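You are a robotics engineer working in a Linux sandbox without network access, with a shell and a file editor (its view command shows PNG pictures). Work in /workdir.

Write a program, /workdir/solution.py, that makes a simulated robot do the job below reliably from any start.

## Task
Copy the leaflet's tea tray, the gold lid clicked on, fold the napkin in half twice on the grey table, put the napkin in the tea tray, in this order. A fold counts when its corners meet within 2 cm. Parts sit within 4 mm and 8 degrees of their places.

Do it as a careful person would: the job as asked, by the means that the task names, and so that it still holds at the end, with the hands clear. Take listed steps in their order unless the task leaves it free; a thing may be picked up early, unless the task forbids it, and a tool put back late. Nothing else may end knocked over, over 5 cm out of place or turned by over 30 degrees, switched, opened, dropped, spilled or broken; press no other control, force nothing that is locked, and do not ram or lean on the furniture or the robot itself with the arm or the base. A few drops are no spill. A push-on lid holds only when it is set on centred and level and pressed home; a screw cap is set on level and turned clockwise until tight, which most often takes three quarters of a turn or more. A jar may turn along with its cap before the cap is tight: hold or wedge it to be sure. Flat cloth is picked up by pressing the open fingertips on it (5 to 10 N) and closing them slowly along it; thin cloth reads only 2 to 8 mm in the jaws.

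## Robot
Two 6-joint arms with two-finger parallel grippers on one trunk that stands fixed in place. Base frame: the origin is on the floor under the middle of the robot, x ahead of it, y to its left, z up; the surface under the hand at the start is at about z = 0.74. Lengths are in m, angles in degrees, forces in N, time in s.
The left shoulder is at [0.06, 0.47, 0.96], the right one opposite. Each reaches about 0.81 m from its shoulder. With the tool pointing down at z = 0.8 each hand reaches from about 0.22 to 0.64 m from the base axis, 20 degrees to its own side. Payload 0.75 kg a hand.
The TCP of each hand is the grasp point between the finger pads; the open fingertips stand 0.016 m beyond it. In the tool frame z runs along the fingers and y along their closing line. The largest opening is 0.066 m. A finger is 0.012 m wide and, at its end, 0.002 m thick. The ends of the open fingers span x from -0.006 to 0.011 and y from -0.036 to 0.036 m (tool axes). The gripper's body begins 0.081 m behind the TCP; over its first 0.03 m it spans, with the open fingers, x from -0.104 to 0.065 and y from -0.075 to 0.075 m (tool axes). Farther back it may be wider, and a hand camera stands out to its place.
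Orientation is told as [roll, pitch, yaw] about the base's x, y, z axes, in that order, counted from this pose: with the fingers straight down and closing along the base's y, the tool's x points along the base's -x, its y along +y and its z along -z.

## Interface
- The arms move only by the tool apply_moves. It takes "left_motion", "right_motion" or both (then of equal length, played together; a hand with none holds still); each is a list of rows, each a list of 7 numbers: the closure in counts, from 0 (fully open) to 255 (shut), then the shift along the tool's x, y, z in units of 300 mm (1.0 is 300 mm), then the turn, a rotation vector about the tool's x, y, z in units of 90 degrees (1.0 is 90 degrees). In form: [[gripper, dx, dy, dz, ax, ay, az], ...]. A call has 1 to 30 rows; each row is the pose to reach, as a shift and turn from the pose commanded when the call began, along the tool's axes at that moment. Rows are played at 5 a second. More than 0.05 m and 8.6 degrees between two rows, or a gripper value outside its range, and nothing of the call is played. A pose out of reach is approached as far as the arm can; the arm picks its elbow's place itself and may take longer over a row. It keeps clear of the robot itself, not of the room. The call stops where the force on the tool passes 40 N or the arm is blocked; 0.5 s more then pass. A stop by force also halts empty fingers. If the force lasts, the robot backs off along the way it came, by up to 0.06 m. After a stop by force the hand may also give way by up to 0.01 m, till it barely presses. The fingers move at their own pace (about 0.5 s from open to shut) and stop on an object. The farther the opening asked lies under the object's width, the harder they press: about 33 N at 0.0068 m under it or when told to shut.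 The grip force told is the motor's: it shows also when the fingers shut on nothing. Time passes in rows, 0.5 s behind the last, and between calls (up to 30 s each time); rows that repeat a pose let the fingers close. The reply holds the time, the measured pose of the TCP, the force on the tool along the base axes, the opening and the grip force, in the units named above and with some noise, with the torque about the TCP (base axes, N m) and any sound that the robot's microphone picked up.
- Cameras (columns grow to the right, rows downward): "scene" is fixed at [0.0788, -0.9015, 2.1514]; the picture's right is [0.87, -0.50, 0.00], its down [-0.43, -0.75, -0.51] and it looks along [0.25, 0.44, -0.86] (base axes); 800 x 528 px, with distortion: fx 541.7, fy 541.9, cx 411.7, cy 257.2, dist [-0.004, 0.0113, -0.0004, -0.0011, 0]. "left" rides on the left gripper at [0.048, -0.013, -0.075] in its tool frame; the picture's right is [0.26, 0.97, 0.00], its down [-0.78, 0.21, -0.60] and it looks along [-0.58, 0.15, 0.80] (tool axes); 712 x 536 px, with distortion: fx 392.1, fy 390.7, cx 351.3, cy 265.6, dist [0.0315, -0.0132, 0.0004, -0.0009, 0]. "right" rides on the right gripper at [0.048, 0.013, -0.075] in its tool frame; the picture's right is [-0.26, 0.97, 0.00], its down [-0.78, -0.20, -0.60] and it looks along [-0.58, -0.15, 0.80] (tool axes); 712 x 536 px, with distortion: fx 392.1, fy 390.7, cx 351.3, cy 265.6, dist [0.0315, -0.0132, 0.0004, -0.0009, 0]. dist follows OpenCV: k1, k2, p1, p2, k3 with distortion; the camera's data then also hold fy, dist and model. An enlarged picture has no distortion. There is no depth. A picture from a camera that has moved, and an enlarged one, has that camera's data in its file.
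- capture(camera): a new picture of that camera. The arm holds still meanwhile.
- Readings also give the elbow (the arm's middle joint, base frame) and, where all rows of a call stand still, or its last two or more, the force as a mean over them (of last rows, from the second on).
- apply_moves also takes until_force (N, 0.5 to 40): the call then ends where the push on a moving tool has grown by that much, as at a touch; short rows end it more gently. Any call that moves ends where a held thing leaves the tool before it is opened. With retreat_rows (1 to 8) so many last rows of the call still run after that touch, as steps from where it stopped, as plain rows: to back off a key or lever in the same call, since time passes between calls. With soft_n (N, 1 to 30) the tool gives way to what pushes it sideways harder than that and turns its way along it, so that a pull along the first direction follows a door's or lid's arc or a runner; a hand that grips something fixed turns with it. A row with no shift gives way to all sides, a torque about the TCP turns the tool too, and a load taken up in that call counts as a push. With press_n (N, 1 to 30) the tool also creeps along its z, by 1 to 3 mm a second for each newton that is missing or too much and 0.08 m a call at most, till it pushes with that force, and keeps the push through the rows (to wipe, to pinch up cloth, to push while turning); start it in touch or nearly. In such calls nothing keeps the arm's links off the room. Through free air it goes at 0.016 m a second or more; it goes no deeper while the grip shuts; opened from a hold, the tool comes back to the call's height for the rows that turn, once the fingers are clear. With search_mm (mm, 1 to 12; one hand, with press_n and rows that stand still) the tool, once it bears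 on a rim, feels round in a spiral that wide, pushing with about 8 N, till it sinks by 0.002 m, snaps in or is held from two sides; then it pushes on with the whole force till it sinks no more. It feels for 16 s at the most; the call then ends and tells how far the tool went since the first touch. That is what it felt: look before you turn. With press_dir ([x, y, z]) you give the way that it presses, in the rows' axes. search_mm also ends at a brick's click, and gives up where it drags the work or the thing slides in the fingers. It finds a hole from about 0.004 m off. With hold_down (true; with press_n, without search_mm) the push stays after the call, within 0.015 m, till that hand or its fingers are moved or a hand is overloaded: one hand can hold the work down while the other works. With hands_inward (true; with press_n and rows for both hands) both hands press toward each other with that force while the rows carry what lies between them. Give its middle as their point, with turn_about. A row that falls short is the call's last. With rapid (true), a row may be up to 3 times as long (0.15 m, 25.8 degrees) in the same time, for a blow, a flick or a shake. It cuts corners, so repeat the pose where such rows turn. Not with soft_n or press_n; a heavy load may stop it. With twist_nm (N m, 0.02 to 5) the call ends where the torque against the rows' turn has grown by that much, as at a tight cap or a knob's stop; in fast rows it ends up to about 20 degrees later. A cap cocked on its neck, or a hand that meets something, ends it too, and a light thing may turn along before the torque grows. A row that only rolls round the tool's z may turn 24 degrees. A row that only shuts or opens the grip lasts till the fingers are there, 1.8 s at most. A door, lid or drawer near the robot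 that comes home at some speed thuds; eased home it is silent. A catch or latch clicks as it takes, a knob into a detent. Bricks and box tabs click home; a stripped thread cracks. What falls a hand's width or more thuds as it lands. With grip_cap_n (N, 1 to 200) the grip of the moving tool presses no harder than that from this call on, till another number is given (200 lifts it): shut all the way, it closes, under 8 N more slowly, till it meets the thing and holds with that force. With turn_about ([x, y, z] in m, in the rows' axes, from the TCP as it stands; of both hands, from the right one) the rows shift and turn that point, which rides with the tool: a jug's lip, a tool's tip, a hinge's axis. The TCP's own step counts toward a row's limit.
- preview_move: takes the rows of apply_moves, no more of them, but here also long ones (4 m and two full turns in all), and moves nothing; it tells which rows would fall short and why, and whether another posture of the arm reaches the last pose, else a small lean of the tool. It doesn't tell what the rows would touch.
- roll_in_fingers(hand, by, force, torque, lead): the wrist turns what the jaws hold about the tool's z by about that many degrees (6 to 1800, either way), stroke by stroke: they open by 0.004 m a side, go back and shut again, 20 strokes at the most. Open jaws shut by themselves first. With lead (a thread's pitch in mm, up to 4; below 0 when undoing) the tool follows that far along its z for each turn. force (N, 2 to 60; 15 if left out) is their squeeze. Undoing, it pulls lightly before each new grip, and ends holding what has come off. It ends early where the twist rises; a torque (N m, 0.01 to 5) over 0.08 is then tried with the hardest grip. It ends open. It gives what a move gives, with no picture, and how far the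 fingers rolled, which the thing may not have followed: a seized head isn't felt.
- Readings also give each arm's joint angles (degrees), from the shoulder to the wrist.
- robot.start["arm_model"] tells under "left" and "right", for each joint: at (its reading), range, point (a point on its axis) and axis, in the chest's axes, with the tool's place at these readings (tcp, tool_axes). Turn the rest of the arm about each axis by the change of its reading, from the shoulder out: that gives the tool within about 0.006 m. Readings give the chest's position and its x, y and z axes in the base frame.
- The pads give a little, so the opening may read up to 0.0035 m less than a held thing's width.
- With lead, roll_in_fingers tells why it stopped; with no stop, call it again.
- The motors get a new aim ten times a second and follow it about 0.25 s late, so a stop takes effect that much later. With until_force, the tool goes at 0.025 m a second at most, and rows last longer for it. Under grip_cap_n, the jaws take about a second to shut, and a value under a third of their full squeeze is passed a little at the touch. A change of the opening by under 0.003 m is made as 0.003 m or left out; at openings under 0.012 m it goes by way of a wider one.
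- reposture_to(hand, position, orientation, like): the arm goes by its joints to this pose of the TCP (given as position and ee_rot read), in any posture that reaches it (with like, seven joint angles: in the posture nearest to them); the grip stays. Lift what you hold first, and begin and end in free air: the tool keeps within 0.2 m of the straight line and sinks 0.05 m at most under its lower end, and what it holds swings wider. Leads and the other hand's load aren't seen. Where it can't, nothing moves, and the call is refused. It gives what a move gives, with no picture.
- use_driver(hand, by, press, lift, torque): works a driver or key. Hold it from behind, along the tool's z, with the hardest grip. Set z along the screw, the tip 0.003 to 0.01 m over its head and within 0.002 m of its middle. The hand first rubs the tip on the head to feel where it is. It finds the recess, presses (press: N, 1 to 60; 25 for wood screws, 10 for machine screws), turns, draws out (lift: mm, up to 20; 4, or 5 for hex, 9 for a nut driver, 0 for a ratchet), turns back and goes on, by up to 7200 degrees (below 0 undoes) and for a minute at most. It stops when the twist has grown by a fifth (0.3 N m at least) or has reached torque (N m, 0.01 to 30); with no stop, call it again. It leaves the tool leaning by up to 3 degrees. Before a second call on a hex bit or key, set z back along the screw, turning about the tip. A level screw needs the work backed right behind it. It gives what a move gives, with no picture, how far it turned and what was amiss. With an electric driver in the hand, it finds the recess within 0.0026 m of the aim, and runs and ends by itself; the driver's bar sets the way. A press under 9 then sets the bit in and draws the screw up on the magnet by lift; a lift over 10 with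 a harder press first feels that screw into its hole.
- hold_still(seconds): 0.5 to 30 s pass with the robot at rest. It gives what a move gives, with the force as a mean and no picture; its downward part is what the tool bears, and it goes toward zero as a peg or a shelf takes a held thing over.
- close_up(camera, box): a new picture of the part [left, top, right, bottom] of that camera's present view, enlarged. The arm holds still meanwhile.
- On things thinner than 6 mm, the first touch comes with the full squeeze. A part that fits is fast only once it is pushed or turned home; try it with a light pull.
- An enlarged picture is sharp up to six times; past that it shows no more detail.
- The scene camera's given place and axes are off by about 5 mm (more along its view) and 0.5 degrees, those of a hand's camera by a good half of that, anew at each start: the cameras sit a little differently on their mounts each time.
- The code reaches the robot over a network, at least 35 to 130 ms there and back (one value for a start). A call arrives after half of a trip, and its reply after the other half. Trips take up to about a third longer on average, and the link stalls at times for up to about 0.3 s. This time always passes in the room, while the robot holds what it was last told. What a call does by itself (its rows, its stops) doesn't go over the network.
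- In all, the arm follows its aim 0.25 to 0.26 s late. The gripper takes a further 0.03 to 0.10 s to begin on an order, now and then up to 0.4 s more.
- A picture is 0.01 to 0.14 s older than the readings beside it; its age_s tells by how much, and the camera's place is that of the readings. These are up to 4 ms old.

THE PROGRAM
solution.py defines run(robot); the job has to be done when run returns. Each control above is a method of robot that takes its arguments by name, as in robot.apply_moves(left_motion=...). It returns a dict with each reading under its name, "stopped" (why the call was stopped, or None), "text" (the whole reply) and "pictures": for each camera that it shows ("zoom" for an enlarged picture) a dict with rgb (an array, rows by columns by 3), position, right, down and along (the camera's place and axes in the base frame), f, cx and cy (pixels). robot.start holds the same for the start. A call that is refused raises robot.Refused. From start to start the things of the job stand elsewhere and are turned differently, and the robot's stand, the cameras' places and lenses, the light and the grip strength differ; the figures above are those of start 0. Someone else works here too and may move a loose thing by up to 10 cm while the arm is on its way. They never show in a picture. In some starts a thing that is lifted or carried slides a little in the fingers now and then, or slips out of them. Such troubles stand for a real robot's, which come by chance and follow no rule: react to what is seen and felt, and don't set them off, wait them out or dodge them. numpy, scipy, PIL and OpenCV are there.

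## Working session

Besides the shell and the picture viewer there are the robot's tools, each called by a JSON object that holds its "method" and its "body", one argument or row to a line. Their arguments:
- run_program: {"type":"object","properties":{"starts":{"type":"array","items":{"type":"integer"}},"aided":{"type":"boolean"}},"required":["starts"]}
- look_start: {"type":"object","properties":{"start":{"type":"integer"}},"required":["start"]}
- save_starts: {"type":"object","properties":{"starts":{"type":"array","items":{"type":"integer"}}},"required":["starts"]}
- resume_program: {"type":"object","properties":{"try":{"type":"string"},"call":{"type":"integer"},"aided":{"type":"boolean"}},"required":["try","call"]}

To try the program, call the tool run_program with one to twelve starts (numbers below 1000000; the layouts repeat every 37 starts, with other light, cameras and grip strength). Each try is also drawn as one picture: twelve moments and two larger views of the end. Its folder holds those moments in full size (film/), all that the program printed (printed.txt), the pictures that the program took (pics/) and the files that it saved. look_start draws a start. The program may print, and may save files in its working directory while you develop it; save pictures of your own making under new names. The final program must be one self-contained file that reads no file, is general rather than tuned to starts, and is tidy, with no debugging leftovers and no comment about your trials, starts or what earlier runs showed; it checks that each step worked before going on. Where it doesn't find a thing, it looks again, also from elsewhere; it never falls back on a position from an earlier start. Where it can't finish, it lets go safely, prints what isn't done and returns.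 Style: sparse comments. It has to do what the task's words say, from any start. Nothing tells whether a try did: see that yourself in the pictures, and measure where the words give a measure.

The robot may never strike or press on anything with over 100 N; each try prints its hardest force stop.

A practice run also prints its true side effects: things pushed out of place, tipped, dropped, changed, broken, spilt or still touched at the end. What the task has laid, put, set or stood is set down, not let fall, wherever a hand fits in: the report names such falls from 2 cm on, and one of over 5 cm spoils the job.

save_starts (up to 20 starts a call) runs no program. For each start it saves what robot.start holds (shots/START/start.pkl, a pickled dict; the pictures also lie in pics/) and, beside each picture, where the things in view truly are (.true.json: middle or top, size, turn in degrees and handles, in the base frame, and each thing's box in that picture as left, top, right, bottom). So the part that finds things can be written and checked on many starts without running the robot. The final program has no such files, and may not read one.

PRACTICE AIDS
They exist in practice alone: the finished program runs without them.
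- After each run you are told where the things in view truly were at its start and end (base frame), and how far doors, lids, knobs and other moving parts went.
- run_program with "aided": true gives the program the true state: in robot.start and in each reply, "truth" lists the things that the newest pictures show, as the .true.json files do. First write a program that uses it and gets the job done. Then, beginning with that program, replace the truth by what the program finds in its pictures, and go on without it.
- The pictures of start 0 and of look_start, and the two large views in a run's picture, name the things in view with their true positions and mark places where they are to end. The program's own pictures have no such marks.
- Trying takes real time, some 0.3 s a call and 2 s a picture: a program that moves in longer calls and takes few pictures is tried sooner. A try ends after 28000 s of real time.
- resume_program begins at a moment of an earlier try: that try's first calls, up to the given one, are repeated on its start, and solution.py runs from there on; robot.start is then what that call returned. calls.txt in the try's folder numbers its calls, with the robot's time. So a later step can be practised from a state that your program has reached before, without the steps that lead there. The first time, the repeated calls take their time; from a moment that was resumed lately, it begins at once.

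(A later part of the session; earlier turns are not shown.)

```bash
cd /workdir; cat src/b_see.py
```

```text
class Kind:
    """A round part. In mm: its profile (radius, height), its rings (radius, height, dip toward the eye) and the height
    of the fingertips on it. Then the limits of its top's looks, as View.looks gives them."""

    def __init__(self, name, profile, rings, grasp, looks):
        self.name, self.looks = name, np.array(looks)
        self.radii, self.heights = np.array(profile).T / 1000
        self.rings = np.array(rings) / 1000
        self.height, self.radius = self.heights[-1], self.radii.max()
        self.grasp = grasp / 1000
        self.width = 2 * self.radius_at(self.grasp + np.arange(0, 0.012, 0.001)).max()

    def radius_at(self, heights):
        return np.interp(heights, self.heights, self.radii)

    def depth(self, place, axis, points):
        """How deep points lie in the part; below 0 outside it."""
        offsets = points - place
        z = offsets @ axis
        r = np.sqrt(np.maximum((offsets ** 2).sum(-1) - z ** 2, 0))
        return np.minimum(self.radius_at(z) - r, np.minimum(z, self.height - z))

    def hides(self, place, axis, points, eye, margin):
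        rays = unit(eye - points)
        nearest = ((place + axis * self.height / 2 - points) * rays).sum(-1)
        steps = np.clip(nearest[:, None] + np.linspace(-0.045, 0.045, 46), 0.001, norm(eye - points)[:, None])
        return self.depth(place, axis, points[:, None] + steps[..., None] * rays[:, None]).max(1) > -margin

    def edges(self, place, axes, eye):
        axis = axes[:, 2]
        height = (eye - place) @ axis
        out = eye - place - height * axis
        u = unit(out)
        v = np.cross(axis, u)
        a = np.linspace(0, 2 * np.pi, 48, endpoint=False)[:, None]
        points = [r * (np.cos(a) * u + np.sin(a) * v) + (z - sag * np.cos(a)) * axis for r, z, sag in self.rings]
        tangents = [np.cos(a) * v - np.sin(a) * u] * len(points)
        z = np.arange(0.003, self.height - 0.003, 0.0002)
        r, slope = self.radius_at(z), (self.radius_at(z + 0.002) - self.radius_at(z - 0.002)) / 0.004
        cosine = np.clip((r + slope * (height - z)) / (norm(out) + 1e-9), -1, 1)
        run = np.cumsum(np.hypot(r * np.gradient(np.arccos(cosine)), 0.0002 * norm(unit(eye - place) @ axes[:, :2]))) // 0.003
        keep = (np.diff(run, prepend=0) > 0) & (abs(cosine) < 1) & (abs(slope) < 0.42)
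        z, r, slope, cosine = (x[keep, None] for x in (z, r, slope, cosine))
        for side in (1, -1):
            outward = cosine * u + side * np.sqrt(1 - cosine ** 2) * v
            points.append(r * outward + z * axis)
            tangents.append(axis + slope * outward)
        points, tangents = place + np.vstack(points), np.vstack(tangents)
        seen = ~self.hides(place, axis, points, eye, -0.0007)
        return points[seen], tangents[seen]


CUP = Kind("cup", [(20, 0), (21, 1), (21.5, 12), (23.3, 20), (26.6, 31), (27, 40), (26.9, 53), (26, 54)],
           [(27, 53.5, 0), (23.8, 53.6, 0.1), (21.1, 0.7, -0.4)],
           34, [(-0.35, 0), (-0.35, -0.06), (-1.3, 0.1), (-2.2, -0.5)])
POT = Kind("honey pot", [(20, 0), (20.9, 1), (21.2, 12), (22.7, 18), (25.8, 32), (25.1, 45), (19.5, 63), (20.7, 74), (20.3, 75)],
           [(20.9, 74.3, 0.1), (17.8, 74.7, 0.6), (20.5, 0.7, -0.4)],
           31, [(0.01, 0.15), (-0.17, -0.01), (-1.2, 0.45), (-2.2, -0.5)])
CADDY = Kind("caddy", [(25, 0), (25, 56), (23.3, 56.1), (23.3, 66), (22.5, 67)],
             [(23, 66, -0.6), (20.4, 67.2, 0.3), (24.9, 56, 0.3), (24.9, 0.4, -0.4)],
             38, [(0.15, 0.4), (-0.45, -0.18), (-1.7, -0.6), (-2.2, 0)])
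GOLD_LID = Kind("gold lid", [(26, 0), (25.9, 15), (25, 16)],
                [(25, 15.8, 0), (25.8, 0.2, 0.2)],
                7.5, [(-0.05, 0.4), (-1.2, -0.2), (-0.6, 0.9), (-0.5, 0.2)])
POT_LID = Kind("pot lid", [(14, 0), (14, 6.9), (22.5, 7), (22.5, 9.5), (7.1, 12.5), (7.5, 19), (7.9, 26), (5, 29)],
               [(22.8, 8.4, 0.5)],
               16, [(-0.1, 0.12), (-0.1, 0.09), (0.14, 0.9), (-0.55, 0.15)])
STRAINER = Kind("strainer", [(16.5, 0), (22.5, 25.9), (28.5, 26), (28.5, 29)],
                [(28.4, 28.9, 0), (21.6, 29, 0), (16, 0.3, -0.3)],
                21, [(-0.04, 0.12), (-0.045, 0.09), (-0.85, 0.2), (-1.15, 0.05)])
PARTS = [CUP, CUP, STRAINER, POT, CADDY, POT_LID, GOLD_LID]

TABLE_Z, TRAY_HEIGHT, SOCKET_DEPTH = 0.74, 0.018, 0.012
TRAY_TINT = np.array([0.7, 0.6, -0.5])
TRAY_HALF = np.array([0.16, 0.15])
BASIN = np.array([[-0.153, -0.143], [0.066, 0.143]])
SOCKETS = np.array([[0.113, 0.105, 0.0225], [0.113, 0.035, 0.0225], [0.113, -0.035, 0.0225], [0.113, -0.105, 0.026]])


def box_corners(low, high):
    return np.array([[low[0], low[1]], [high[0], low[1]], [high[0], high[1]], [low[0], high[1]]])


def tray_edges(place, axes, eye):
    """The tray's outline, basin and sockets, each running with the bright wood on its left."""
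    eye = axes.T @ (eye - place)
    points, tangents = [], []
    for corners, outer in ((box_corners(-TRAY_HALF, TRAY_HALF), True), (box_corners(*BASIN)[::-1], False)):
        for a, b in zip(corners, np.roll(corners, -1, 0)):
            side_shows = outer and cross(b - a, eye[:2] - a) < 0
            line = a + np.linspace(0.02, 0.98, 56)[:, None] * (b - a)
            points.append(np.c_[line, np.full(56, 0 if side_shows else TRAY_HEIGHT)])
            tangents.append(np.tile(at(unit(b - a), 0), (56, 1)))
    a = np.linspace(0, 2 * np.pi, 40, endpoint=False)
    for x, y, r in SOCKETS:
        points.append(np.c_[x + r * np.cos(a), y + r * np.sin(a), 0 * a + TRAY_HEIGHT])
        tangents.append(np.c_[np.sin(a), -np.cos(a), 0 * a])
    return place + np.vstack(points) @ axes.T, np.vstack(tangents) @ axes.T


def finger_edges(opening):
    """The fingers' outline in the tool frame, running with the finger on its right."""
    tip_back, tip_front = np.array([-1.23, -0.1, 15]), np.array([8.55, -0.1, 15])
    lines = [(tip_back, tip_front, 8, 0.15, 0.85), ([8.55, 2.27, 15], [15.73, 17.03, -20], 20, 0.04, 0.75),
             ([-17.39, 4.37, -30], tip_back, 24, 0, 0.96)]
    points, tangents = [], []
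    for side in (1, -1):
        for a, b, count, begin, end in lines:
            a, b = ((np.array(p) / 1000 + [0, opening / 2, 0]) * [1, side, 1] for p in (a, b))
            points.append(a + np.linspace(begin, end, count)[:, None] * (b - a))
            tangents.append(np.tile(unit(b - a) * side, (count, 1)))
    return np.vstack(points), np.vstack(tangents)


class Fit:
    """Where a model's edges lie in a picture, and what share of them was found there."""

    def __init__(self, place, axes, share=0.0, count=0, in_view=0.0):
        self.place, self.axes, self.share, self.count, self.in_view = place, axes, share, count, in_view
        self.axis = axes[:, 2]


class View:
    """A picture of a hand's camera, without its distortion, placed by the arm's calibration."""

    FINGER = np.array([[-1.2, -0.1, 15], [8.6, -0.1, 15], [8.6, 2.3, 15], [14.5, 14.5, -14], [21, 29, -40], [5, 45, -60],
                       [-28.2, 7.4, -60]]) / 1000

    def __init__(self, picture, arm):
        self.arm, self.joints, self.opening = arm, arm.joints(), arm.read("opening")
        self.f, self.centre = picture["f"], np.array([picture["cx"], picture["cy"]])
        lens = np.array([[self.f, 0, picture["cx"]], [0, self.f, picture["cy"]], [0, 0, 1]])
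        given = lens * [[1, 1, 1], [1, picture.get("fy", self.f) / self.f, 1], [1, 1, 1]]
        size = picture["rgb"].shape[1::-1]
        maps = cv2.initUndistortRectifyMap(given, np.array(picture.get("dist", [0] * 5), float), None, lens, size, cv2.CV_32FC1)
        rgb = cv2.remap(picture["rgb"], *maps, cv2.INTER_CUBIC, borderMode=cv2.BORDER_REPLICATE)
        self.rgb = cv2.GaussianBlur(rgb.astype(np.float32), (0, 0), 0.8)
        self.update()

    def update(self):
        self.tool = forward(self.arm.side, self.joints + self.arm.bias)
        self.eye, self.axes = compose(self.tool, self.arm.camera)
        hidden = np.zeros(self.rgb.shape[:2], np.uint8)
        for side in (1, -1):
            corners = (self.FINGER + [0, self.opening / 2, 0]) * [1, side, 1]
            cv2.fillPoly(hidden, [np.round(self.project(self.tool[0] + corners @ self.tool[1].T)).astype(np.int32)], 1)
        self.clear = cv2.dilate(hidden, np.ones((9, 9), np.uint8)) == 0
        self.clear[:3] = self.clear[-3:] = self.clear[:, :3] = self.clear[:, -3:] = False

    def project(self, points):
        local = (points - self.eye) @ self.axes
        return np.clip(local[..., :2] / np.maximum(local[..., 2:], 0.003) * self.f + self.centre, -9000, 9000)

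    def sample(self, pixels):
        flat = pixels.reshape(len(pixels), -1, 2).astype(np.float32)
        return cv2.remap(self.rgb, flat, None, cv2.INTER_LINEAR, borderMode=cv2.BORDER_REPLICATE).reshape(*pixels.shape[:-1], 3)

    def shows(self, pixels):
        spots = np.clip(np.round(pixels).astype(int), 0, np.array(self.clear.shape[::-1]) - 1)
        return self.clear[spots[..., 1], spots[..., 0]]

    def unhidden(self, points, things, margin=0.002):
        seen = self.shows(self.project(points))
        for thing in things:
            if seen.any():
                seen[seen] = ~thing.kind.hides(thing.place, thing.axis, points[seen], self.eye, margin)
        return seen

    def steps_across(self, pixels, normals, reach, tint):
        """Edge strength (0 to 1) at half-pixel steps along the normals, and each peak's exact offset."""
        offsets = np.arange(-2 * reach - 3, 2 * reach + 4) / 2
        spots = pixels[:, None] + offsets[:, None] * normals[:, None]
        along = normals[:, None, ::-1] * [1, -1]
        before, after = self.sample(spots - 1.5 * along), self.sample(spots + 1.5 * along)
        colours = (before + after + self.sample(spots)) / 3
        change = colours[:, 4:] - colours[:, :-4]
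        size = norm(change) if tint is None else np.maximum(change @ tint, 0)
        left, middle, right = size[:, :-2], size[:, 1:-1], size[:, 2:]
        peak = (middle >= left) & (middle > right) & self.shows(spots[:, 3:-3])
        contrast = np.maximum(middle - 0.8 * norm(after - before)[:, 3:-3], 0) / (colours[:, 3:-3].mean(2) + 60)
        exact = offsets[3:-3] + 0.25 * (left - right) / np.minimum(left - 2 * middle + right, -1e-6)
        return peak * contrast ** 2 / (contrast ** 2 + 0.045 ** 2), exact

    def fit(self, edges, place, axes, spread, things=(), tint=None, pivot=0.0):
        """Lays a model's edges on the picture's: a random search within the spread (3 shifts, 3 turns), then least squares."""
        spread, change = np.array(spread, float), np.zeros(6)
        middle = place + pivot * axes[:, 2]
        draws = np.random.default_rng(0).normal(size=(2500, 6)) * spread
        draws[0] = 0
        for scale in (1, 0.5, 0.25, 0.1, 0, 0, 0, 0):
            rotation = turn(change[3:])
            fit = Fit(middle + change[:3] + rotation @ (place - middle), rotation @ axes)
            points, tangents = edges(fit.place, fit.axes, self.eye)
            seen = self.unhidden(points, things)
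            if seen.sum() < 12:
                return fit
            points, tangents = points[seen], tangents[seen]
            pixels = self.project(points)
            normals = unit(self.project(points + 1e-4 * tangents) - pixels)[:, ::-1] * [1, -1]
            moves = [*np.eye(3), *(np.cross(e, points - middle - change[:3]) for e in np.eye(3))]
            slopes = np.array([((self.project(points + 1e-5 * m) - pixels) * normals).sum(1) for m in moves]).T / 1e-5
            if scale:
                shifts = (scale * draws @ slopes.T).astype(np.float32)
                reach = int(min(2.5 * shifts.std(0).max(), 90)) + 3
                strength = self.steps_across(pixels, normals, reach, tint)[0]
                slack = max(0.22 * shifts.std(), 0.7)
                soft = strength.copy()
                for k in range(1, int(4 * slack) + 1):
                    near = strength * np.exp(-(k / 2 / slack) ** 2 / 2)
                    soft[:, k:] = np.maximum(soft[:, k:], near[:, :-k])
                    soft[:, :-k] = np.maximum(soft[:, :-k], near[:, k:])
                soft[:, [0, -1]] = 0
                scores = soft[np.arange(len(points)), np.clip(np.round(2 * (shifts + reach)).astype(int), 0, 4 * reach)].mean(1)
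                change += scale * draws[np.argmax(scores - 0.006 * (((change + scale * draws) / (spread + 1e-9)) ** 2).sum(1))]
            else:
                strength, exact = self.steps_across(pixels, normals, 3, tint)
                best = np.arange(len(points)), np.argmax(strength * np.exp(-(np.arange(-6, 7) / 5) ** 2), 1)
                strength, misses = strength[best], np.clip(exact[best], -4, 4)
                weights = 0.5 * strength / (1 + (misses / 0.8) ** 2)
                prior = np.diag(1 / (spread + 1e-6) ** 2)
                change += np.linalg.solve(slopes.T * weights @ slopes + prior, slopes.T @ (weights * misses) - prior @ change)
        fit.share, fit.count, fit.in_view = np.mean(strength * np.exp(-(misses / 1.5) ** 2)), len(points), seen.mean()
        return fit

    def fit_part(self, kind, place, axis, spread, things=()):
        return self.fit(kind.edges, place, axes_about(axis), spread, things, pivot=kind.rings[0][1])

    def fit_tray(self, place, axes, spread, things=()):
        return self.fit(tray_edges, place, axes, spread, things, TRAY_TINT)

    def fit_camera(self):
        """The camera's pose in the tool frame, from where the open fingers lie in the picture."""
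        points, tangents = finger_edges(self.opening)
        self.clear[3:-3, 3:-3] = True
        fits = [self.fit(lambda place, axes, eye: (place + points @ axes.T, tangents @ axes.T), *self.tool,
                         [shift] * 3 + [0.004] * 3, tint=np.full(3, 0.6), pivot=-0.075) for shift in (0.003, 0.0045, 0.006, 0.008)]
        fit = next(fit for fit in fits if fit.share > max(other.share for other in fits) - 0.04)
        return relative((fit.place, fit.axes), (self.eye, self.axes)), fit.share

    def from_above(self, z, low, high, cell):
        """The picture laid on a level plane: the plane's points, their colours and which of them show."""
        x, y = np.meshgrid(np.arange(low[0], high[0], cell), np.arange(low[1], high[1], cell))
        points = np.dstack([x, y, np.full_like(x, z)])
        pixels = self.project(points)
        return points, self.sample(pixels), self.shows(pixels)

    def likely_places(self, outlines, z, low, high, cell, blur, count):
        """Where on a level plane the picture's edges best follow one of the outlines (points and tangents about 0)."""
        border = max(abs(points).max() for points, _ in outlines) + cell
        points, colours, shown = self.from_above(z, np.subtract(low, border), np.add(high, border), cell)
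        gy, gx = np.gradient(np.log(colours + 40), axis=(0, 1))
        energy = (gx ** 2 + gy ** 2).sum(2) + 0.025 ** 2
        fields = [cv2.GaussianBlur(f / energy * shown, (0, 0), blur / cell) for f in ((gy ** 2 - gx ** 2).sum(2), -2 * (gx * gy).sum(2))]
        half, scores = int(border / cell) + 1, []
        for outline, tangents in outlines:
            columns, rows = (np.round(outline[:, :2] / cell).astype(int) + half).T
            angles, score = 2 * np.arctan2(tangents[:, 1], tangents[:, 0]), 0
            for field, weights in zip(fields, (np.cos(angles), np.sin(angles))):
                kernel = np.zeros((2 * half + 1, 2 * half + 1), np.float32)
                np.add.at(kernel, (rows, columns), weights / len(outline))
                score = score + cv2.filter2D(field.astype(np.float32), -1, kernel, borderType=cv2.BORDER_CONSTANT)
            scores.append(score * np.all((points[..., :2] >= low) & (points[..., :2] <= high), 2))
        best = np.max(scores, 0)
        peaks = np.argwhere((best > 0.08) & (best >= cv2.dilate(best, np.ones((13, 13), np.uint8))))
        peaks = sorted(map(tuple, peaks), key=lambda peak: -best[peak])[:count]
        return [(points[peak], np.argmax([score[peak] for score in scores])) for peak in peaks]

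    def likely_parts(self, kind, low, high, count):
        a = np.linspace(0, 2 * np.pi, 120, endpoint=False)
        radius, height, _ = kind.rings[0]
        rings = [(np.c_[np.cos(a), np.sin(a)] * radius * scale, np.c_[-np.sin(a), np.cos(a)]) for scale in (0.88, 0.94, 1, 1.06)]
        return [p - height * UP for p, _ in self.likely_places(rings, TABLE_Z + height, low, high, 0.0015, 0.001, count)]

    def note_grey(self):
        """Keeps the table's colour, as this camera shows it."""
        _, colours, shown = self.from_above(TABLE_Z, (0.31, -0.42), (0.66, 0.52), 0.004)
        colours = colours[shown & (np.ptp(colours, axis=2) < 0.3 * colours.max(2)) & (colours.min(2) > 60)]
        if len(colours) > 900:
            self.arm.greys.append(np.median(colours, 0))
            self.arm.grey = np.median(self.arm.greys, 0)

    def colours_on(self, fit, radii, height):
        a, r = (g.ravel()[:, None] for g in np.meshgrid(np.linspace(0, 6.1, 30), radii))
        pixels = self.project(fit.place + r * (np.cos(a) * fit.axes[:, 0] + np.sin(a) * fit.axes[:, 1]) + height * fit.axis)
        pixels = pixels[self.shows(pixels)]
        return self.sample(pixels) if len(pixels) else np.zeros((1, 3))

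    def looks(self, kind, fit):
        """The top's log red/green, blue/green and brightness against the table, and its darkest tenth against its rim."""
        radius, height, _ = kind.rings[0]
        top, rim = self.colours_on(fit, radius * np.linspace(0.15, 0.7, 5), height), self.colours_on(fit, [radius - 0.0014], height)
        red, green, blue = np.log((np.median(top, 0) + 5) / (self.arm.grey + 5))
        return np.array([red - green, blue - green, green, np.log((np.percentile(top.mean(1), 10) + 5) / (np.median(rim.mean(1)) + 5))])

    def resembles(self, kind, fit):
        looks = self.looks(kind, fit)
        return bool(np.all((looks > kind.looks[:, 0]) & (looks < kind.looks[:, 1])))

    def find_parts(self, kinds, low, high, doubt, things=()):
        """The upright parts within an area, best first; doubt is how far the camera's tilt may be off."""
        found = []
        for kind in kinds:
            for place in self.likely_parts(kind, low, high, 3 + int(9 * norm(np.subtract(high, low)))):
                if self.resembles_roughly(kind, place):
                    depth = 0.003 + 0.7 * doubt * norm(place - self.eye)
                    fit = self.fit_part(kind, place, UP, [0.004, 0.004, depth, doubt, doubt, 0], things)
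                    fit.kind, fit.score = kind, fit.share + 0.0008 * fit.count - 0.02 * ((fit.place[2] - TABLE_Z) / depth) ** 2
                    if fit.share > 0.48 and fit.score > 0.55 and fit.in_view > 0.55 and self.resembles(kind, fit):
                        found.append(fit)
        kept = []
        for fit in sorted(found, key=lambda fit: -fit.score):
            top = fit.place + fit.kind.rings[0][1] * fit.axis
            if all(norm(np.cross(unit(top - self.eye), other.place + other.kind.rings[0][1] * other.axis - self.eye)) > 0.025 for other in kept):
                kept.append(fit)
        return kept

    def resembles_roughly(self, kind, place):
        looks = self.looks(kind, Fit(place, np.eye(3)))[:2]
        return np.all((looks > kind.looks[:2, 0] - 0.1) & (looks < kind.looks[:2, 1] + 0.1))

    def find_tray(self, doubt):
        yaws = np.radians(np.arange(-24, 25, 6))
        outlines = [tray_edges(np.zeros(3), about_z(yaw), UP) for yaw in yaws]
        spread = [0.008, 0.008, 0.3 * doubt, doubt, doubt, 0.04]
        fits = [self.fit_tray(at(place, TABLE_Z), about_z(yaws[i]), spread)
                for place, i in self.likely_places(outlines, TABLE_Z + TRAY_HEIGHT, (0.3, -0.7), (0.7, 0), 0.003, 0.005, 5)]
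        return max(fits, key=lambda fit: (fit.share - 0.4) * fit.count, default=None)


class Thing:
    """A part or the tray at one resting place, with every look that the hands have had at it there."""

    def __init__(self, kind, z=TABLE_Z):
        self.kind, self.z, self.looks = kind, z, []
        self.mark = np.array([0, 0, kind.rings[0][1] if kind else TRAY_HEIGHT])
        self.place, self.axes, self.axis = np.zeros(3), np.eye(3), UP

    def seen(self, view, fit):
        self.looks.append((view.arm, view.joints, relative(view.tool, (fit.place + fit.axes @ self.mark, fit.axes))))
        self.place, self.axes, self.axis = fit.place, fit.axes, fit.axis

    def last_seen(self):
        """Its pose by the last look alone: right for that hand, near where it looked from."""
        arm, joints, local = self.looks[-1]
        place, axes = compose(forward(arm.side, joints + arm.bias), local)
        return place - (axes @ self.mark if self.kind is None else self.mark), axes


def calibrate(arms, things):
    """Finds the joints' offsets with which all looks at each thing agree and put it level at its known height."""
    things = [thing for thing in things if thing.looks]
    for sweep in range(4):
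        size = 12 + 3 * len(things)
        normal, pull = np.diag([1 / BIAS_SPREAD ** 2] * 12 + [1e-3] * (size - 12)), np.zeros(size)
        pull[:12] = -np.concatenate([arm.bias for arm in arms]) / BIAS_SPREAD ** 2
        for k, thing in enumerate(things):
            yaw = np.arctan2(thing.axes[1, 0], thing.axes[0, 0])
            for arm, joints, local in thing.looks:
                tool = forward(arm.side, joints + arm.bias)
                (place, axes), (eye, _) = compose(tool, local), compose(tool, arm.camera)
                points, pivots = joint_axes(arm.side, joints + arm.bias)
                slopes, first = np.zeros((6, size)), 6 * arms.index(arm)
                slopes[:, first:first + 6] = np.c_[np.cross(pivots, place - points), pivots].T
                slopes[[0, 1, 5], 12 + 3 * k + np.arange(3)] = -1
                miss = np.r_[place - at(thing.place, thing.z + thing.mark[2]), turn_vector(axes @ about_z(-yaw))]
                distance, ray = norm(place - eye), unit(place - eye)
                across = 0.001 + 0.005 * distance
                weights = np.zeros((6, 6))
                weights[:3, :3] = np.linalg.inv(across ** 2 * np.eye(3) + np.outer(ray, ray) * (0.05 * distance ** 2) ** 2 * bool(thing.kind))
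                weights[3:, 3:] = np.eye(3) / 0.007 ** 2 * (thing.kind is None)
                weights /= 1 + (miss @ weights @ miss / 12 if sweep else 0)
                normal += slopes.T @ weights @ slopes
                pull -= slopes.T @ weights @ miss
        change = np.linalg.solve(normal, pull)
        for i, arm in enumerate(arms):
            arm.bias = arm.bias + change[6 * i:6 * i + 6]
        for thing, (x, y, yaw) in zip(things, change[12:].reshape(-1, 3)):
            thing.place, thing.axis = at(thing.place[:2] + [x, y], thing.z), UP
            thing.axes = about_z(np.arctan2(thing.axes[1, 0], thing.axes[0, 0]) + yaw)
```

```bash
cd /workdir; cat dev/util.py; cat dev/m4.py; cat dev/e10.py
```

```text
def truth(robot,name): return [t for t in robot.truth if t['name']==name]
def zoom_at(robot,P,half):
    p=robot.start['pictures']['scene']; q=np.array([p['right'],p['down'],p['along']])@(np.array(P)-p['position'])
    c=q[:2]/q[2]*p['f']+[p['cx'],p['cy']]; h=max(half/q[2]*p['f'],44)
    c=np.clip(c,[1.5*h,h],[800-1.5*h,528-h])
    return robot.close_up(camera='scene',box=[int(c[0]-1.5*h),int(c[1]-h),int(c[0]+1.5*h),int(c[1]+h)])
def say(A,tag): LOG(tag,A.side,'tips',np.round((A.pose()[0]+A.pose()[1]@PINCH)*1000).tolist(),'open',A.read('opening'),'F',A.read('wrist_force'),'roll %.1f'%np.degrees(A.pose()[1][2,1]))
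def nap(robot,tag):
    t=truth(robot,'napkin')
    if t: LOG(tag,(np.array(t[0]['own_corners'])*1000).astype(int).tolist(),t[0].get('lies_open'),t[0].get('top_z'),{k:v for k,v in t[0].items() if k not in('name','centre','corners','own_corners','lies_open','top_z','box')})
def prepare(robot):
    b=Bench(robot); robot.bench=b; b.begin()
    b.park(b.right)
    for pt,sw in (((.38,-.12),-10),):
        b.travel(b.left,b.view_pose(b.left,at(pt,.74),.33,sw)); v=b.left.look(); f=v.fit_tray(b.tray.place,b.tray.axes,[.012,.012,.006,.02,.02,.03])
        if f.share>.48 and f.count>80: b.tray.seen(v,f); b.calibrate()
        LOG('left sees tray',round(f.share,2),f.count)
    return b
LAYOUTS={0: [0.337, 0.706, 0.357, -0.218], 1: [0.383, 0.282, 0.285, -0.044], 2: [0.38, 0.452, 0.287, -0.018], 3: [0.279, 0.757, 0.284, -0.046], 4: [0.343, 0.239, 0.342, -0.083], 5: [0.309, 0.173, 0.34, -0.089], 6: [0.373, 0.188, 0.339, -0.097], 7: [0.354, 0.223, 0.284, -0.049], 8: [0.399, 0.237, 0.283, -0.051], 9: [0.244, 0.777, 0.283, -0.054], 10: [0.37, 0.194, 0.347, -0.059], 11: [0.317, 0.157, 0.268, -0.109], 12: [0.338, 0.34, 0.348, -0.044], 13: [0.395, 0.221, 0.348, -0.051], 14: [0.339, 0.701, 0.418, -0.235], 15: [0.345, 0.694, 0.267, -0.111], 16: [0.341, 0.7, 0.318, -0.153], 17: [0.318, 0.726, 0.333, -0.118], 18: [0.359, 0.214, 0.285, -0.041], 19: [0.46, 0.352, 0.339, -0.098], 20: [0.416, 0.328, 0.287, -0.024], 21: [0.352, 0.274, 0.346, -0.061], 22: [0.334, 0.252, 0.337, -0.104], 23: [0.359, 0.213, 0.344, -0.078], 24: [0.406, 0.316, 0.349, -0.041], 25: [0.398, 0.306, 0.35, -0.033], 26: [0.377, 0.179, 0.333, -0.116], 27: [0.365, 0.204, 0.33, -0.127], 28: [0.372, 0.191, 0.267, -0.111], 29: [0.357, 0.217, 0.344, -0.072], 30: [0.334, 0.253, 0.339, -0.095], 31: [0.381, 0.17, 0.324, -0.141], 32: [0.392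, 0.359, 0.347, -0.054], 33: [0.343, 0.694, 0.392, -0.244], 34: [0.359, 0.288, 0.287, -0.028], 35: [0.286, 0.752, 0.279, -0.074], 36: [0.364, 0.205, 0.274, -0.091]}
def which(robot): return min(LAYOUTS,key=lambda i:norm(np.array(robot.start['left_position'][:2]+robot.start['right_position'][:2])-LAYOUTS[i]))
def tips(arm): p,a=arm.pose(); return p+a@PINCH
def go(arms,stops,step=.02):
    now={a:(tips(a),a.pose()[1]) for a in arms}; poses={a:[] for a in arms}
    for k,stop in enumerate(stops):
        rot={a:turn_vector(stop[a][1]@now[a][1].T) for a in arms}
        n=int(max(max(norm(stop[a][0]-now[a][0])/step,np.degrees(norm(rot[a]))/4) for a in arms))+1
        sh=np.arange(1,n+1)/n
        if k==len(stops)-1: sh=np.r_[sh[:-1],1-.4/n,1-.1/n,1]
        for a in arms:
            for s in sh:
                ax=turn(s*rot[a])@now[a][1]; p=now[a][0]+s*(stop[a][0]-now[a][0])-ax@PINCH
                if not a.reaches(p,ax): LOG('   out of reach',a.side,(p*1000).round(),round(a.span(p,ax),3),np.degrees(inverse(a.side,p,ax)).round())
                poses[a].append(a.drawn_in(p,ax))
        now=stop
    return play({a:a.aims_for(poses[a]) for a in arms})
def corners_from(N,arm,cs,mid):
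    o=Outline(N.bench); o.add(arm.look()); out=[]
    for c in cs:
        near=o.rim[norm(o.rim-c)<.05]; f=None
        if len(near):
            f=near[np.argmax(near@(c-mid))]
            if norm(f-c)>.04 or np.any(norm(o.unseen-f)<.008): f=None
        LOG('  corner',None if f is None else ((f-c)*1000).round()); out.append(c if f is None else f)
    return np.array(out)
def gaps(robot,tag):
    t=truth(robot,'napkin')
    if t and 'own_corners' in t[0]:
        k=np.array(t[0]['own_corners'])*1000; LOG(tag,'GAPS',[(k[j]-k[i]).round().astype(int).tolist() for i,j in((0,3),(1,2),(0,1),(3,2))],'open',t[0].get('lies_open'),'top',t[0].get('top_z'))
def pinch(robot,P,AX,op,force,shift=None):
    arms=list(P)
    for a in arms: a.open_to(op)
    go(arms,[{a:(at(P[a],CLOTH_Z+.03),AX[a]) for a in arms},{a:(at(P[a],CLOTH_Z+.009),AX[a]) for a in arms}],.015)
    for a in arms: a.settle(at(P[a],CLOTH_Z+.008)-AX[a]@PINCH,AX[a],.002,2); say(a,'over')
    rows={}
    for a in arms:
        rows[a.side+'_motion']=[[float(a.grip+(255-a.grip)*t),*(AX[a].T@(np.zeros(3) if shift is None else shift)*t/.3).tolist(),0,0,0] for t in np.r_[[0]*8,np.linspace(0,1,14),1,1,1]]; a.grip=255.
    arms[0].note(robot.apply_moves(**rows,press_n=force,press_dir=unit(sum(AX[a].T@-UP for a in arms)).round(3).tolist()))
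    for a in arms: a.guess_aim(); say(a,'pinched')
    go(arms,[{a:(at(P[a]+(0 if shift is None else shift[:2]),CLOTH_Z+.025),AX[a]) for a in arms}],.008)
    for a in arms: a.resync(); say(a,'lifted')
def release(arms):
    for w in (.012,.025,.04,.055):
        for a in arms: a.open_to(w)
        play({a:[a.aim] for a in arms})
SCENES={12:(-0.3769,1.0848),49:(0.3934,-0.9767),86:(-0.6427,0.8131),123:(0.0127,-1.225),160:(-0.4568,0.7088),197:(0.0865,-1.0333),234:(0.0844,-0.0973),271:(0.0328,0.0136)}
def which12(robot):
    if 'scene' not in robot.start['pictures']: return 49
    return min(SCENES,key=lambda i:norm(np.array(robot.start['pictures']['scene']['position'][:2])-SCENES[i]))
def own(robot):
    t=truth(robot,'napkin'); return np.array(t[0]['own_corners']) if t and 'own_corners' in t[0] else None
def tilted(a,T,ax,d):
    """axes tilted about the hand line as little as reach needs"""
    n=np.cross(UP,at(d,0))
    for t in sorted(range(-60,61,3),key=abs):
        r=turn(n*np.radians(t))@ax
        if a.reaches(T-r@PINCH,r,.004):
            if t: LOG("   tilted",a.side,t)
            return T,r
    return T,ax

LEN=.343
def squeeze(robot,arms,A,D,w0,w1,force,still=7,rows=14,rollto=0.,sh=.5):
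    """press and change the opening from w0 to w1; the finger on the +D side stays"""
    pd=unit(sum(A[a].T@-UP for a in arms)).round(3).tolist(); n=np.cross(UP,D); t0=0
    for _ in range(4):
        ts=np.r_[[t0]*still,np.linspace(t0,1,max(int(rows*(1-t0)),2)),1,1]
        ang=lambda t:np.radians(rollto)*min(2*t,1)
        R={a.side+'_motion':[[float(255*(1-(w0+(w1-w0)*t)/.066)),*(A[a].T@D*(w0-w1)*sh*(t-t0)/.3).tolist(),*(A[a].T@-n*(ang(t)-ang(t0))/(np.pi/2)).tolist()] for t in ts] for a in arms}
        r=arms[0].note(robot.apply_moves(**R,press_n=force,press_dir=pd))
        if 'out of reach' in r['text']: LOG('   SHORT',[l for l in r['text'].split('\n') if 'out of reach' in l])
        if not r['stopped']: break
        t0=ts[min(int(r['stopped'].split('row ')[1].split()[0]),len(ts))-1]; still=2
    for a in arms: a.open_to(w1); a.guess_aim()
def pinch4(robot,E,AX,d,e,op,force,roll=0.,rollto=0.,sh=.5):
    arms=list(E); D=at(d,0); n=np.cross(UP,D)
    A={a:turn(-n*np.radians(roll))@AX[a] for a in arms}
    P={a:E[a]+d*(e+op/2) for a in arms}
    for a in arms: a.open_to(op)
    go(arms,[{a:(at(P[a],CLOTH_Z+.025),A[a]) for a in arms},{a:(at(P[a],CLOTH_Z+.011),A[a]) for a in arms}],.015)
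    for a in arms: a.settle(at(P[a],CLOTH_Z+.010)-A[a]@PINCH,A[a],.0015,2)
    squeeze(robot,arms,A,D,op,0,force,rollto=rollto,sh=sh)
    info={a:'d %d z %d roll %.1f'%(1000*(tips(a)[:2]-E[a])@d,1000*tips(a)[2],np.degrees(np.arcsin(a.pose()[1][2,1]*np.sign(a.pose()[1][:,1]@D)))) for a in arms}
    T={a:tips(a)[:2] for a in arms}
    go(arms,[{a:(at(T[a],CLOTH_Z+.02),AX[a]) for a in arms}],.008)
    for a in arms: a.resync()
    go(arms,[{a:(at(T[a]+.015*d,CLOTH_Z+.06),AX[a]) for a in arms}],.012)
    for a in arms:
        a.look(); k=own(robot); t=tips(a)
        rel=[] if k is None else [[int(1000*(c-t)@D),int(1000*(c-t)@n),int(1000*(c-t)[2])] for c in k if norm((c-t)[:2])<.11]
        LOG('PINCH',a.side,'e %.0f roll %.1f+%.0f op %.0f F %.0f |'%(e*1000,roll,rollto,op*1000,force),info[a],'| open',a.read('opening'),rel)
    return T
def unpinch(robot,T,AX,d,op,force,mode='press',tilt=15):
    arms=list(T); D=at(d,0); n=np.cross(UP,D); lean=lambda a,t:turn(n*np.radians(t))@AX[a]
    go(arms,[{a:(at(T[a]-.006*d,CLOTH_Z+.032),lean(a,tilt)) for a in arms}],.01)
    if mode=='press':
        go(arms,[{a:(at(T[a]-.002*d,CLOTH_Z+.018),lean(a,tilt)) for a in arms},{a:(at(T[a],CLOTH_Z+.008),AX[a]) for a in arms}],.008)
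        for a in arms: a.look()
        nap(robot,'  down')
        squeeze(robot,arms,AX,D,0,op,force,still=5,rows=10)
    else:
        for a in arms: a.look()
        for a in arms: a.open_to(.066)
        play({a:[a.aim] for a in arms})
    for a in arms: a.look(); say(a,'  unpinched')
    nap(robot,'  unpinched')
    go(arms,[{a:(at(tips(a),CLOTH_Z+.04),AX[a]) for a in arms}],.012)
    for a in arms: a.open_to(.066); a.resync()
def zlay(robot,N,arms,off,AX,O,d,g,tag,side=.02):
    D=at(d,0); n=np.cross(UP,D)[:2]; hang=LEN-g; base={a:O+off[a]*n for a in arms}
    def pose(s,z): return {a:tilted(a,at(base[a]+s*d,.74+z),AX[a],d) for a in arms}
    go(arms,[pose(-.015,hang+.025)],.015)
    arms[0].look(); nap(robot,tag+' hang')
    go(arms,[pose(.02,hang+.003),pose(.06,hang-.025),pose(.125,hang-.095)],.012)
    low={}
    for a in arms:
        s=np.sign(off[a]); want=base[a]+s*side*n
        o=Outline(N.bench); o.add(arms[a is arms[0]].look()); near=o.rim[norm(o.rim-want)<.06]
        f=near[np.argmax(near@(s*n-d))] if len(near) else want
        un=bool(len(o.unseen) and np.any(norm(o.unseen-f)<.006))
        LOG('  low corner',a.side,(f*1000).round(),'off',((f-want)*1000).round(),'unseen',un); low[a]=want if un else f
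    nap(robot,tag+' look')
    go(arms,[pose(LEN/2+.035,hang-LEN/2-.012)],.012)
    w=unit(low[arms[1]]-low[arms[0]])*np.sign(off[arms[1]]); m=(low[arms[0]]+low[arms[1]])/2
    base={a:m+off[a]*w for a in arms}; H=LEN/2-g; d=np.array([w[1],-w[0]])
    go(arms,[pose(g+H*.7,H*.8),pose(g+H*.3,H*.55)],.012)
    return {a:base[a]+g*d for a in arms},d
SC12={12: (-0.3769, 1.0848), 49: (0.3934, -0.9767), 86: (-0.6427, 0.8131), 123: (0.0127, -1.225), 160: (-0.4568, 0.7088), 197: (0.0865, -1.0333), 234: (0.0844, -0.0973), 271: (0.0328, 0.0136), 308: (0.1175, -0.895), 345: (0.2874, -0.9891), 382: (0.1424, -0.6385), 419: (-0.1519, -0.9445)}
def variant(robot):
    if 'KK' in globals(): return KK
    p=robot.start['pictures'].get('scene',{'position':[0,0]})['position'][:2]; v=list(SC12.values())
    return min(range(len(v)),key=lambda i:norm(np.subtract(p,v[i])))
def spread(robot):
    k=own(robot); return None if k is None else int(1000*norm(k[:,None]-k).max())
exec(open('/workdir/dev/lab.py').read()); exec(open('/workdir/dev/mock.py').read()); exec(open('/workdir/dev/util.py').read())
for f in ('c_arm','d_job','e_cloth'): exec(compile(open(f'/workdir/src/{f}.py').read(),f,'exec'))
exec(compile(open('/workdir/dev/%s.py'%sys.argv[2]).read(),sys.argv[2],'exec'))
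import os
if 'K' in os.environ: KK=int(os.environ['K'])
m=Mock(int(sys.argv[1])); t0=time.time()
def LOG(*a): print('[%d %.0f]'%(m.n,m.t),*a)
def zoom_at(*a): pass
def nap(*a): pass
def own(r): return None
def gaps(r,tag): LOG(tag,[(a.tips()*1000).round().tolist() for a in r.bench.arms],[round(float(np.degrees(np.arcsin(a.pose()[1][0,2])))) for a in r.bench.arms])
_grip=m.grip
def grip(h,g): _grip(h,g); m.op[h]=max(m.op[h],.002)
m.grip=grip
def rect(c,hx,hy): m.nap=np.c_[np.array(c)+box_corners([-hx,-hy],[hx,hy]),[.741]*4]
def wrap(name,after):
    f=getattr(Napkin,name)
    def g(s,*a,**k): r=f(s,*a,**k); after(*a); return r
    setattr(Napkin,name,g)
wrap('spin',lambda c,d,g,a,*k:rect(g,.1715 if k[0]>.08 else .086,.086))
_pe=Napkin.pinch_end
def pe(s,*a):
    global orange
    o=orange; orange=lambda v,c:-np.ones(c.shape[:-1]) if c.shape[:2]==(5,5) else o(v,c)
    try: return _pe(s,*a)
    finally: orange=o
Napkin.pinch_end=pe
_di=Arm.drawn_in
def di(s,p,ax):
    q=_di(s,p,ax)
    if norm(q[0]-p)>.002: print('DRAWN IN',s.side,m.n,(p*1000).round(),round(norm(q[0]-p)*1000))
    return q
Arm.drawn_in=di
def _box(x,y,z,d=.008): return np.stack(np.meshgrid(*[np.linspace(a,b,2+int((b-a)/d)) for a,b in(x,y,z)]),-1).reshape(-1,3)
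_body=np.vstack([_box((-.028,.028),(-.075,.075),(-.111,-.075)),_box((-.104,-.02),(-.022,.022),(-.16,-.1)),_box((.03,.065),(-.025,.025),(-.09,-.06)),_box((-.03,.03),(-.035,.035),(-.21,-.11))])
from scipy.spatial import cKDTree
_go=m.go; low=[1,0]
def go2(h,pose):
    _go(h,pose); P=[]
    for k in('left','right'):
        t=m.tool(k); P.append(t[0]+np.vstack([_body,hand_points(m.op[k])[:108]])@t[1].T)
    d=cKDTree(P[0]).query(P[1])[0].min() if norm(P[0].mean(0)-P[1].mean(0))<.35 else 1
    if d<.02 and (m.n!=low[1] or d<low[0]-.003): print('HANDGAP',m.n,round(d*1000)); low[:]=d,m.n
    if np.degrees(m.q[h][4])<14: print('Q5',h,m.n,np.degrees(m.q[h]).round())
m.go=go2
main(m)
print('real',time.time()-t0,'sim',m.t,'calls',m.n)
exec(open('/workdir/dev/lab.py').read())
for n in range(37):
    T=true_things(n); nap=[t for t in T if t['name']=='napkin'][0]; c=np.array(nap['corners']); tb=[t for t in T if t['name']=='grey table'][0]['top']
    ly=c[:,1].max(); P=[(t['name'],np.array(t['centre'])) for t in T if t['name'] in NAMES]
    tall=min([p[1]-ly for k,p in P if p[0]<.62 and p[2]>.76]+[1]); low=min([p[1]-ly for k,p in P if p[0]<.62]+[1])
    oc=np.array(nap['own_corners']); u=oc[2]+oc[3]-oc[0]-oc[1]
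    print(n,'tall %.2f any %.2f'%(tall,low),'nap',np.round(c.mean(0)[:2],2),'rot %.0f'%np.degrees(np.arctan2(u[1],u[0])),'edge %.3f'%(tb[0]-.34),'near %.3f'%c[:,0].min(),'tray left %.3f'%(tb[1]-.345+.15),'gap %.3f'%(c[:,1].min()-(tb[1]-.345+.15)))
```

```bash
cd /workdir; ls runs | grep -E "^0(10|11)"; for s in 1 2 15; do f=runs/011_start$s; ls $f | tr '\n' ' '; echo; cat $f/printed.txt | cut -c1-150 | grep -E "take|after|seated|searched|pressed|heard|STOP|tray None|bias|over seat" | awk '{printf "%s\n",$0}' | cut -c1-130; break; done; cat dev/e8.py; cat dev/mock.py
```

```text
010_start1
010_start15
010_start2
010_start9
011_start1
011_start15
011_start2
calls.txt film film.png log.pkl log.txt pics printed.txt solution.py 
exec(open('/workdir/dev/lab.py').read())
class Rb: pass
for s in range(37):
    d=pickle.load(open(f'shots/{s}/start.pkl','rb')); r=Rb(); r.start=d; b=Bench(r); TT=true_things(s)
    for t in TT:
        if t['name'] in NAMES: x=Thing(NAMES[t['name']]); x.place=at(t['centre'],.74); b.loose.append(x)
        if t['name']=='napkin': c=np.array(t['corners'])[:,:2]; b.napkin=c if cross(c[1]-c[0],c[2]-c[1])>0 else c[::-1]
        if t['name']=='grey table': b.tray.place=at(np.array(t['top'][:2])+[-.145,-.345],.74)
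    out=[];t0=time.time()
    for k,seat in zip(PARTS,[at(SOCKETS[i],z) for i,z in ((0,.006),(1,.006),(0,.034),(2,.006),(3,.006),(2,.074),(3,.062))]):
        c=[t for t in b.loose if t.kind is k]
        if not c: out.append('?'); continue
        t=min(c,key=lambda t:t.place[1]); p=b.plan(b.left,t,b.spots(b.left,t))
        if not p: out.append('NONE '+k.name); b.loose.remove(t); continue
        t.place=p[2]; q=b.plan(b.right,t,[(b.tray.place+seat,0)])
        out.append('%d/%d'%(p[0],p[1]-b.left.bearing(t.place))+(' %d/%d'%(q[0],q[3]) if q else ' NONE')); b.loose.remove(t); t.place=b.tray.place+seat; b.placed.append(t)
    print(s,' | '.join(out),p[2][:2],'%.0fs'%(time.time()-t0))
class Mock:
    class Refused(Exception): pass
    COL={CUP:((165,205,180),(70,88,78)),POT:((225,225,220),(75,72,68)),CADDY:((170,50,45),(62,51,38)),GOLD_LID:((150,120,45),(180,145,62)),POT_LID:((225,225,222),(232,232,230)),STRAINER:((172,168,170),(120,118,121))}
    def __init__(s,n,hook=None):
        d=pickle.load(open(f'/workdir/shots/{n}/start.pkl','rb')); s.rng=np.random.default_rng(n); s.t=0; s.hook=hook; s.n=0
        s.start=d; s.arm={h:Arm(s,d,h) for h in('left','right')}; s.q={h:a.joints() for h,a in s.arm.items()}; s.cmd={h:forward(h,q+joint_slack(q)[0]) for h,q in s.q.items()}
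        s.bias={h:s.rng.normal(size=6)*np.radians([.3,.3,.3,1.5,1.5,1.5]) for h in s.q}; s.op={h:.066 for h in s.q}; s.held={h:None for h in s.q}; s.parts=[]
        for t in true_things(n):
            if t['name'] in NAMES: s.parts.append([NAMES[t['name']],at(t['centre'],.74),np.eye(3)])
            if t['name']=='napkin': s.nap=np.array(t['corners'])
            if t['name']=='grey table': s.table=np.array(t['top']); s.tray=at(s.table[:2]+[-.145,-.345],.74)
        if len(s.parts)<7: s.parts.append([next(k for k in PARTS if sum(p[0] is k for p in s.parts)<PARTS.count(k)),np.array([.55,.42,.74]),np.eye(3)])
        s.truth=[dict(name='napkin',corners=s.nap.tolist())]
        s.start=dict(s.reply(),pictures={h:s.pic(h) for h in s.q},truth=s.truth)
    def tool(s,h): return forward(h,s.q[h]+s.bias[h])
    def reply(s,stopped=None):
        r=dict(stopped=stopped,text='',time=s.t)
        for h,q in s.q.items():
            p,R=forward(h,q); r.update({h+'_position':p.round(4).tolist(),h+'_ee_rot':Rotation.from_matrix(R@DOWN_AXES).as_euler('xyz',degrees=True).round(1).tolist(),h+'_opening':s.op[h],h+'_finger_force':0,h+'_wrist_force':[0,0,0],h+'_joint angles':[0]*7})
        return r
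    def floor(s,P):
        k,p,R=P; z=.74; o=p[:2]-s.tray[:2]
        if np.all(abs(o)<TRAY_HALF):
            z=.746 if (np.all(o>BASIN[0]) and np.all(o<BASIN[1])) or min(norm(SOCKETS[:,:2]-o))<.003 else .758
        for Q in s.parts:
            if Q is not P and norm((Q[1]-p)[:2])<.02 and Q[1][2]<p[2]: z=max(z,Q[1][2]+{STRAINER:.028,POT_LID:.068,GOLD_LID:.056}.get(k,.05))
        return z-(body_points(k)@R.T)[:,2].min()
    def go(s,h,pose):
        if s.arm[h].span(*pose)>.6065: print('MOCK out of reach',h,s.n)
        a=inverse(h,*pose); sag,band=joint_slack(s.q[h]); s.q[h]=np.clip(s.q[h],a-sag-band,a-sag+band); s.cmd[h]=pose
        if s.held[h]:
            P,loc=s.held[h]; P[1:]=compose(s.tool(h),loc); dz=s.floor(P)-P[1][2]
            if dz>0: p,R=forward(h,s.q[h]); s.q[h]=inverse(h,p+dz*UP,R); P[1:]=compose(s.tool(h),loc)
        t=s.tool(h); pts=t[0]+hand_points(s.op[h])@t[1].T
        if pts[:,2].min()<.741:
            p,R=forward(h,s.q[h]); s.q[h]=inverse(h,p+(.741-pts[:,2].min())*UP,R); t=s.tool(h); pts=t[0]+hand_points(s.op[h])@t[1].T
            if hand_points(s.op[h])[np.argmin(pts[:,2]),2]<.014: print('MOCK table hit',h,s.n)
        for P in s.parts:
            if not(s.held[h] and s.held[h][0] is P) and P[0].depth(P[1],P[2][:,2],pts).max()>.0015: print('MOCK hit',P[0].name,h,s.n)
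    def drop(s,h):
        P=s.held[h][0]; s.held[h]=None; P[2]=axes_about(P[2][:,2]*(abs(P[2][2,2])>.9)*[0,0,1]+P[2][:,2]*[1,1,0]*(abs(P[2][2,2])<=.9)) if 0 else P[2]; P[1][2]=s.floor(P)
    def grip(s,h,g):
        want=.066*(1-g/255); t=s.tool(h)
        if s.held[h]:
            if want>s.op[h]+.002: s.drop(h); s.op[h]=want
            return
        for w in np.arange(s.op[h],want,-.0005):
            pts=t[0]+np.array([(.003,w/2*sg,z) for sg in(1,-1) for z in np.arange(0,.0151,.001)])@t[1].T
            for P in s.parts:
                if P[0].depth(P[1],P[2][:,2],pts).max()>0:
                    loc=relative(t,(P[1],P[2])); c=relative(t,(P[1]+P[2][:,2]*P[0].height/2,P[2]))[0][1]; loc[0][1]-=c; s.held[h]=(P,loc); s.op[h]=w-2*abs(c); return
        s.op[h]=want
    def apply_moves(s,**kw):
        s.n+=1; stop=None
        for h in s.q:
            rows=kw.get(h+'_motion')
            if rows is None: continue
            assert 1<=len(rows)<=30; base=s.cmd[h]; last=base
            for r in rows:
                assert len(r)==7 and all(type(x) in(float,int) for x in r),r
                pose=compose(base,(np.array(r[1:4])*.3,turn(np.array(r[4:])*np.pi/2))); d=relative(last,pose); last=pose
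                if norm(d[0])>.05*(3 if kw.get('rapid') else 1) or norm(turn_vector(d[1]))>np.radians(8.6)*(3 if kw.get('rapid') else 1): raise s.Refused('row too far')
                s.go(h,pose); s.grip(h,r[0])
                stop=s.hook and s.hook(s,h)
                if stop: break
            s.t+=len(rows)*.2+.6
        return s.reply(stop)
    def reposture_to(s,hand,position,orientation,like):
        s.go(hand,(np.array(position),Rotation.from_euler('xyz',orientation,degrees=True).as_matrix()@DOWN_AXES)); s.t+=1; return s.reply()
    def hold_still(s,seconds): s.t+=seconds; return s.reply()
    def pic(s,h):
        t=s.tool(h); eye,A=compose(t,s.arm[h].camera); im=np.zeros((536,712,3),np.uint8); im[:]=(190,170,160)
        def poly(P,c):
            L=(np.array(P)-eye)@A; out=[]
            for a,b in zip(L,np.roll(L,-1,0)):
                if a[2]>.01: out.append(a)
                if (a[2]>.01)!=(b[2]>.01): out.append(a+(b-a)*(.01-a[2])/(b[2]-a[2]))
            if len(out)>2: L=np.array(out); cv2.fillPoly(im,[np.round((L[:,:2]/L[:,2:]*392+[351,265])*16).astype(np.int32)],tuple(map(float,c)),cv2.LINE_AA,4)
        box=lambda c,lo,hi,z:np.c_[box_corners(lo,hi)+c[:2],[z]*4]
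        a=np.linspace(0,2*np.pi,40,endpoint=False); C=np.c_[np.cos(a),np.sin(a),0*a]
        poly(box(s.table,(-.34,-.59),(.34,.59),.74),(145,150,150)); poly(s.nap,(225,130,60))
        for z in np.arange(.74,.7581,.003): poly(box(s.tray,-TRAY_HALF,TRAY_HALF,z),(235,200,120))
        poly(box(s.tray,*BASIN,.758),(190,150,80))
        for x,y,r in SOCKETS: poly(s.tray+[x,y,.018]+r*C,(170,130,70))
        L=[]
        for k,p,R in s.parts:
            for z in np.r_[np.arange(0,k.height,.001),k.height]:
                if p[2]+z<.758 and abs(p[1]-s.tray[1])<.15 and p[0]>s.tray[0]+.07: continue
                c=np.array(s.COL[k][0])*(1 if z>k.height-.0015 or k is POT_LID else .85)
                if k is CADDY and z>.056: c=(170,170,160)
                L.append((-abs((eye-p)@R[:,2]-z)-10*(eye[2]-p[2]),p+(C*k.radius_at(z)+z*UP)@R.T,c))
            if (eye-p)@R[:,2]>k.height and k is not POT_LID: L.append((-abs((eye-p)@R[:,2]-k.height)+1e-4-10*(eye[2]-p[2]),p+(C*(k.rings[1][0] if k is not GOLD_LID else .025)+k.height*UP)@R.T,s.COL[k][1]))
        for _,P,c in sorted(L,key=lambda l:l[0]): poly(P,c)
        F=np.array([[-1.23,-.1,15],[8.55,-.1,15],[8.55,2.27,15],[15.73,17.03,-20],[21,29,-40],[5,45,-60],[-28.2,7.4,-60]])/1000
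        for sg in(1,-1): poly(t[0]+((F+[0,s.op[h]/2,0])*[1,sg,1])@t[1].T,(45,45,45))
        return dict(rgb=np.clip(cv2.GaussianBlur(im,(0,0),.7)+s.rng.normal(size=im.shape)*1.5,0,255).astype(np.uint8),f=392.,cx=351.,cy=265.)
    def capture(s,camera):
        s.n+=1; p=s.pic(camera); cv2.imwrite('/tmp/mock/%03d.jpg'%s.n,p['rgb'][:,:,::-1]); return dict(stopped=None,text='',pictures={camera:p})
```

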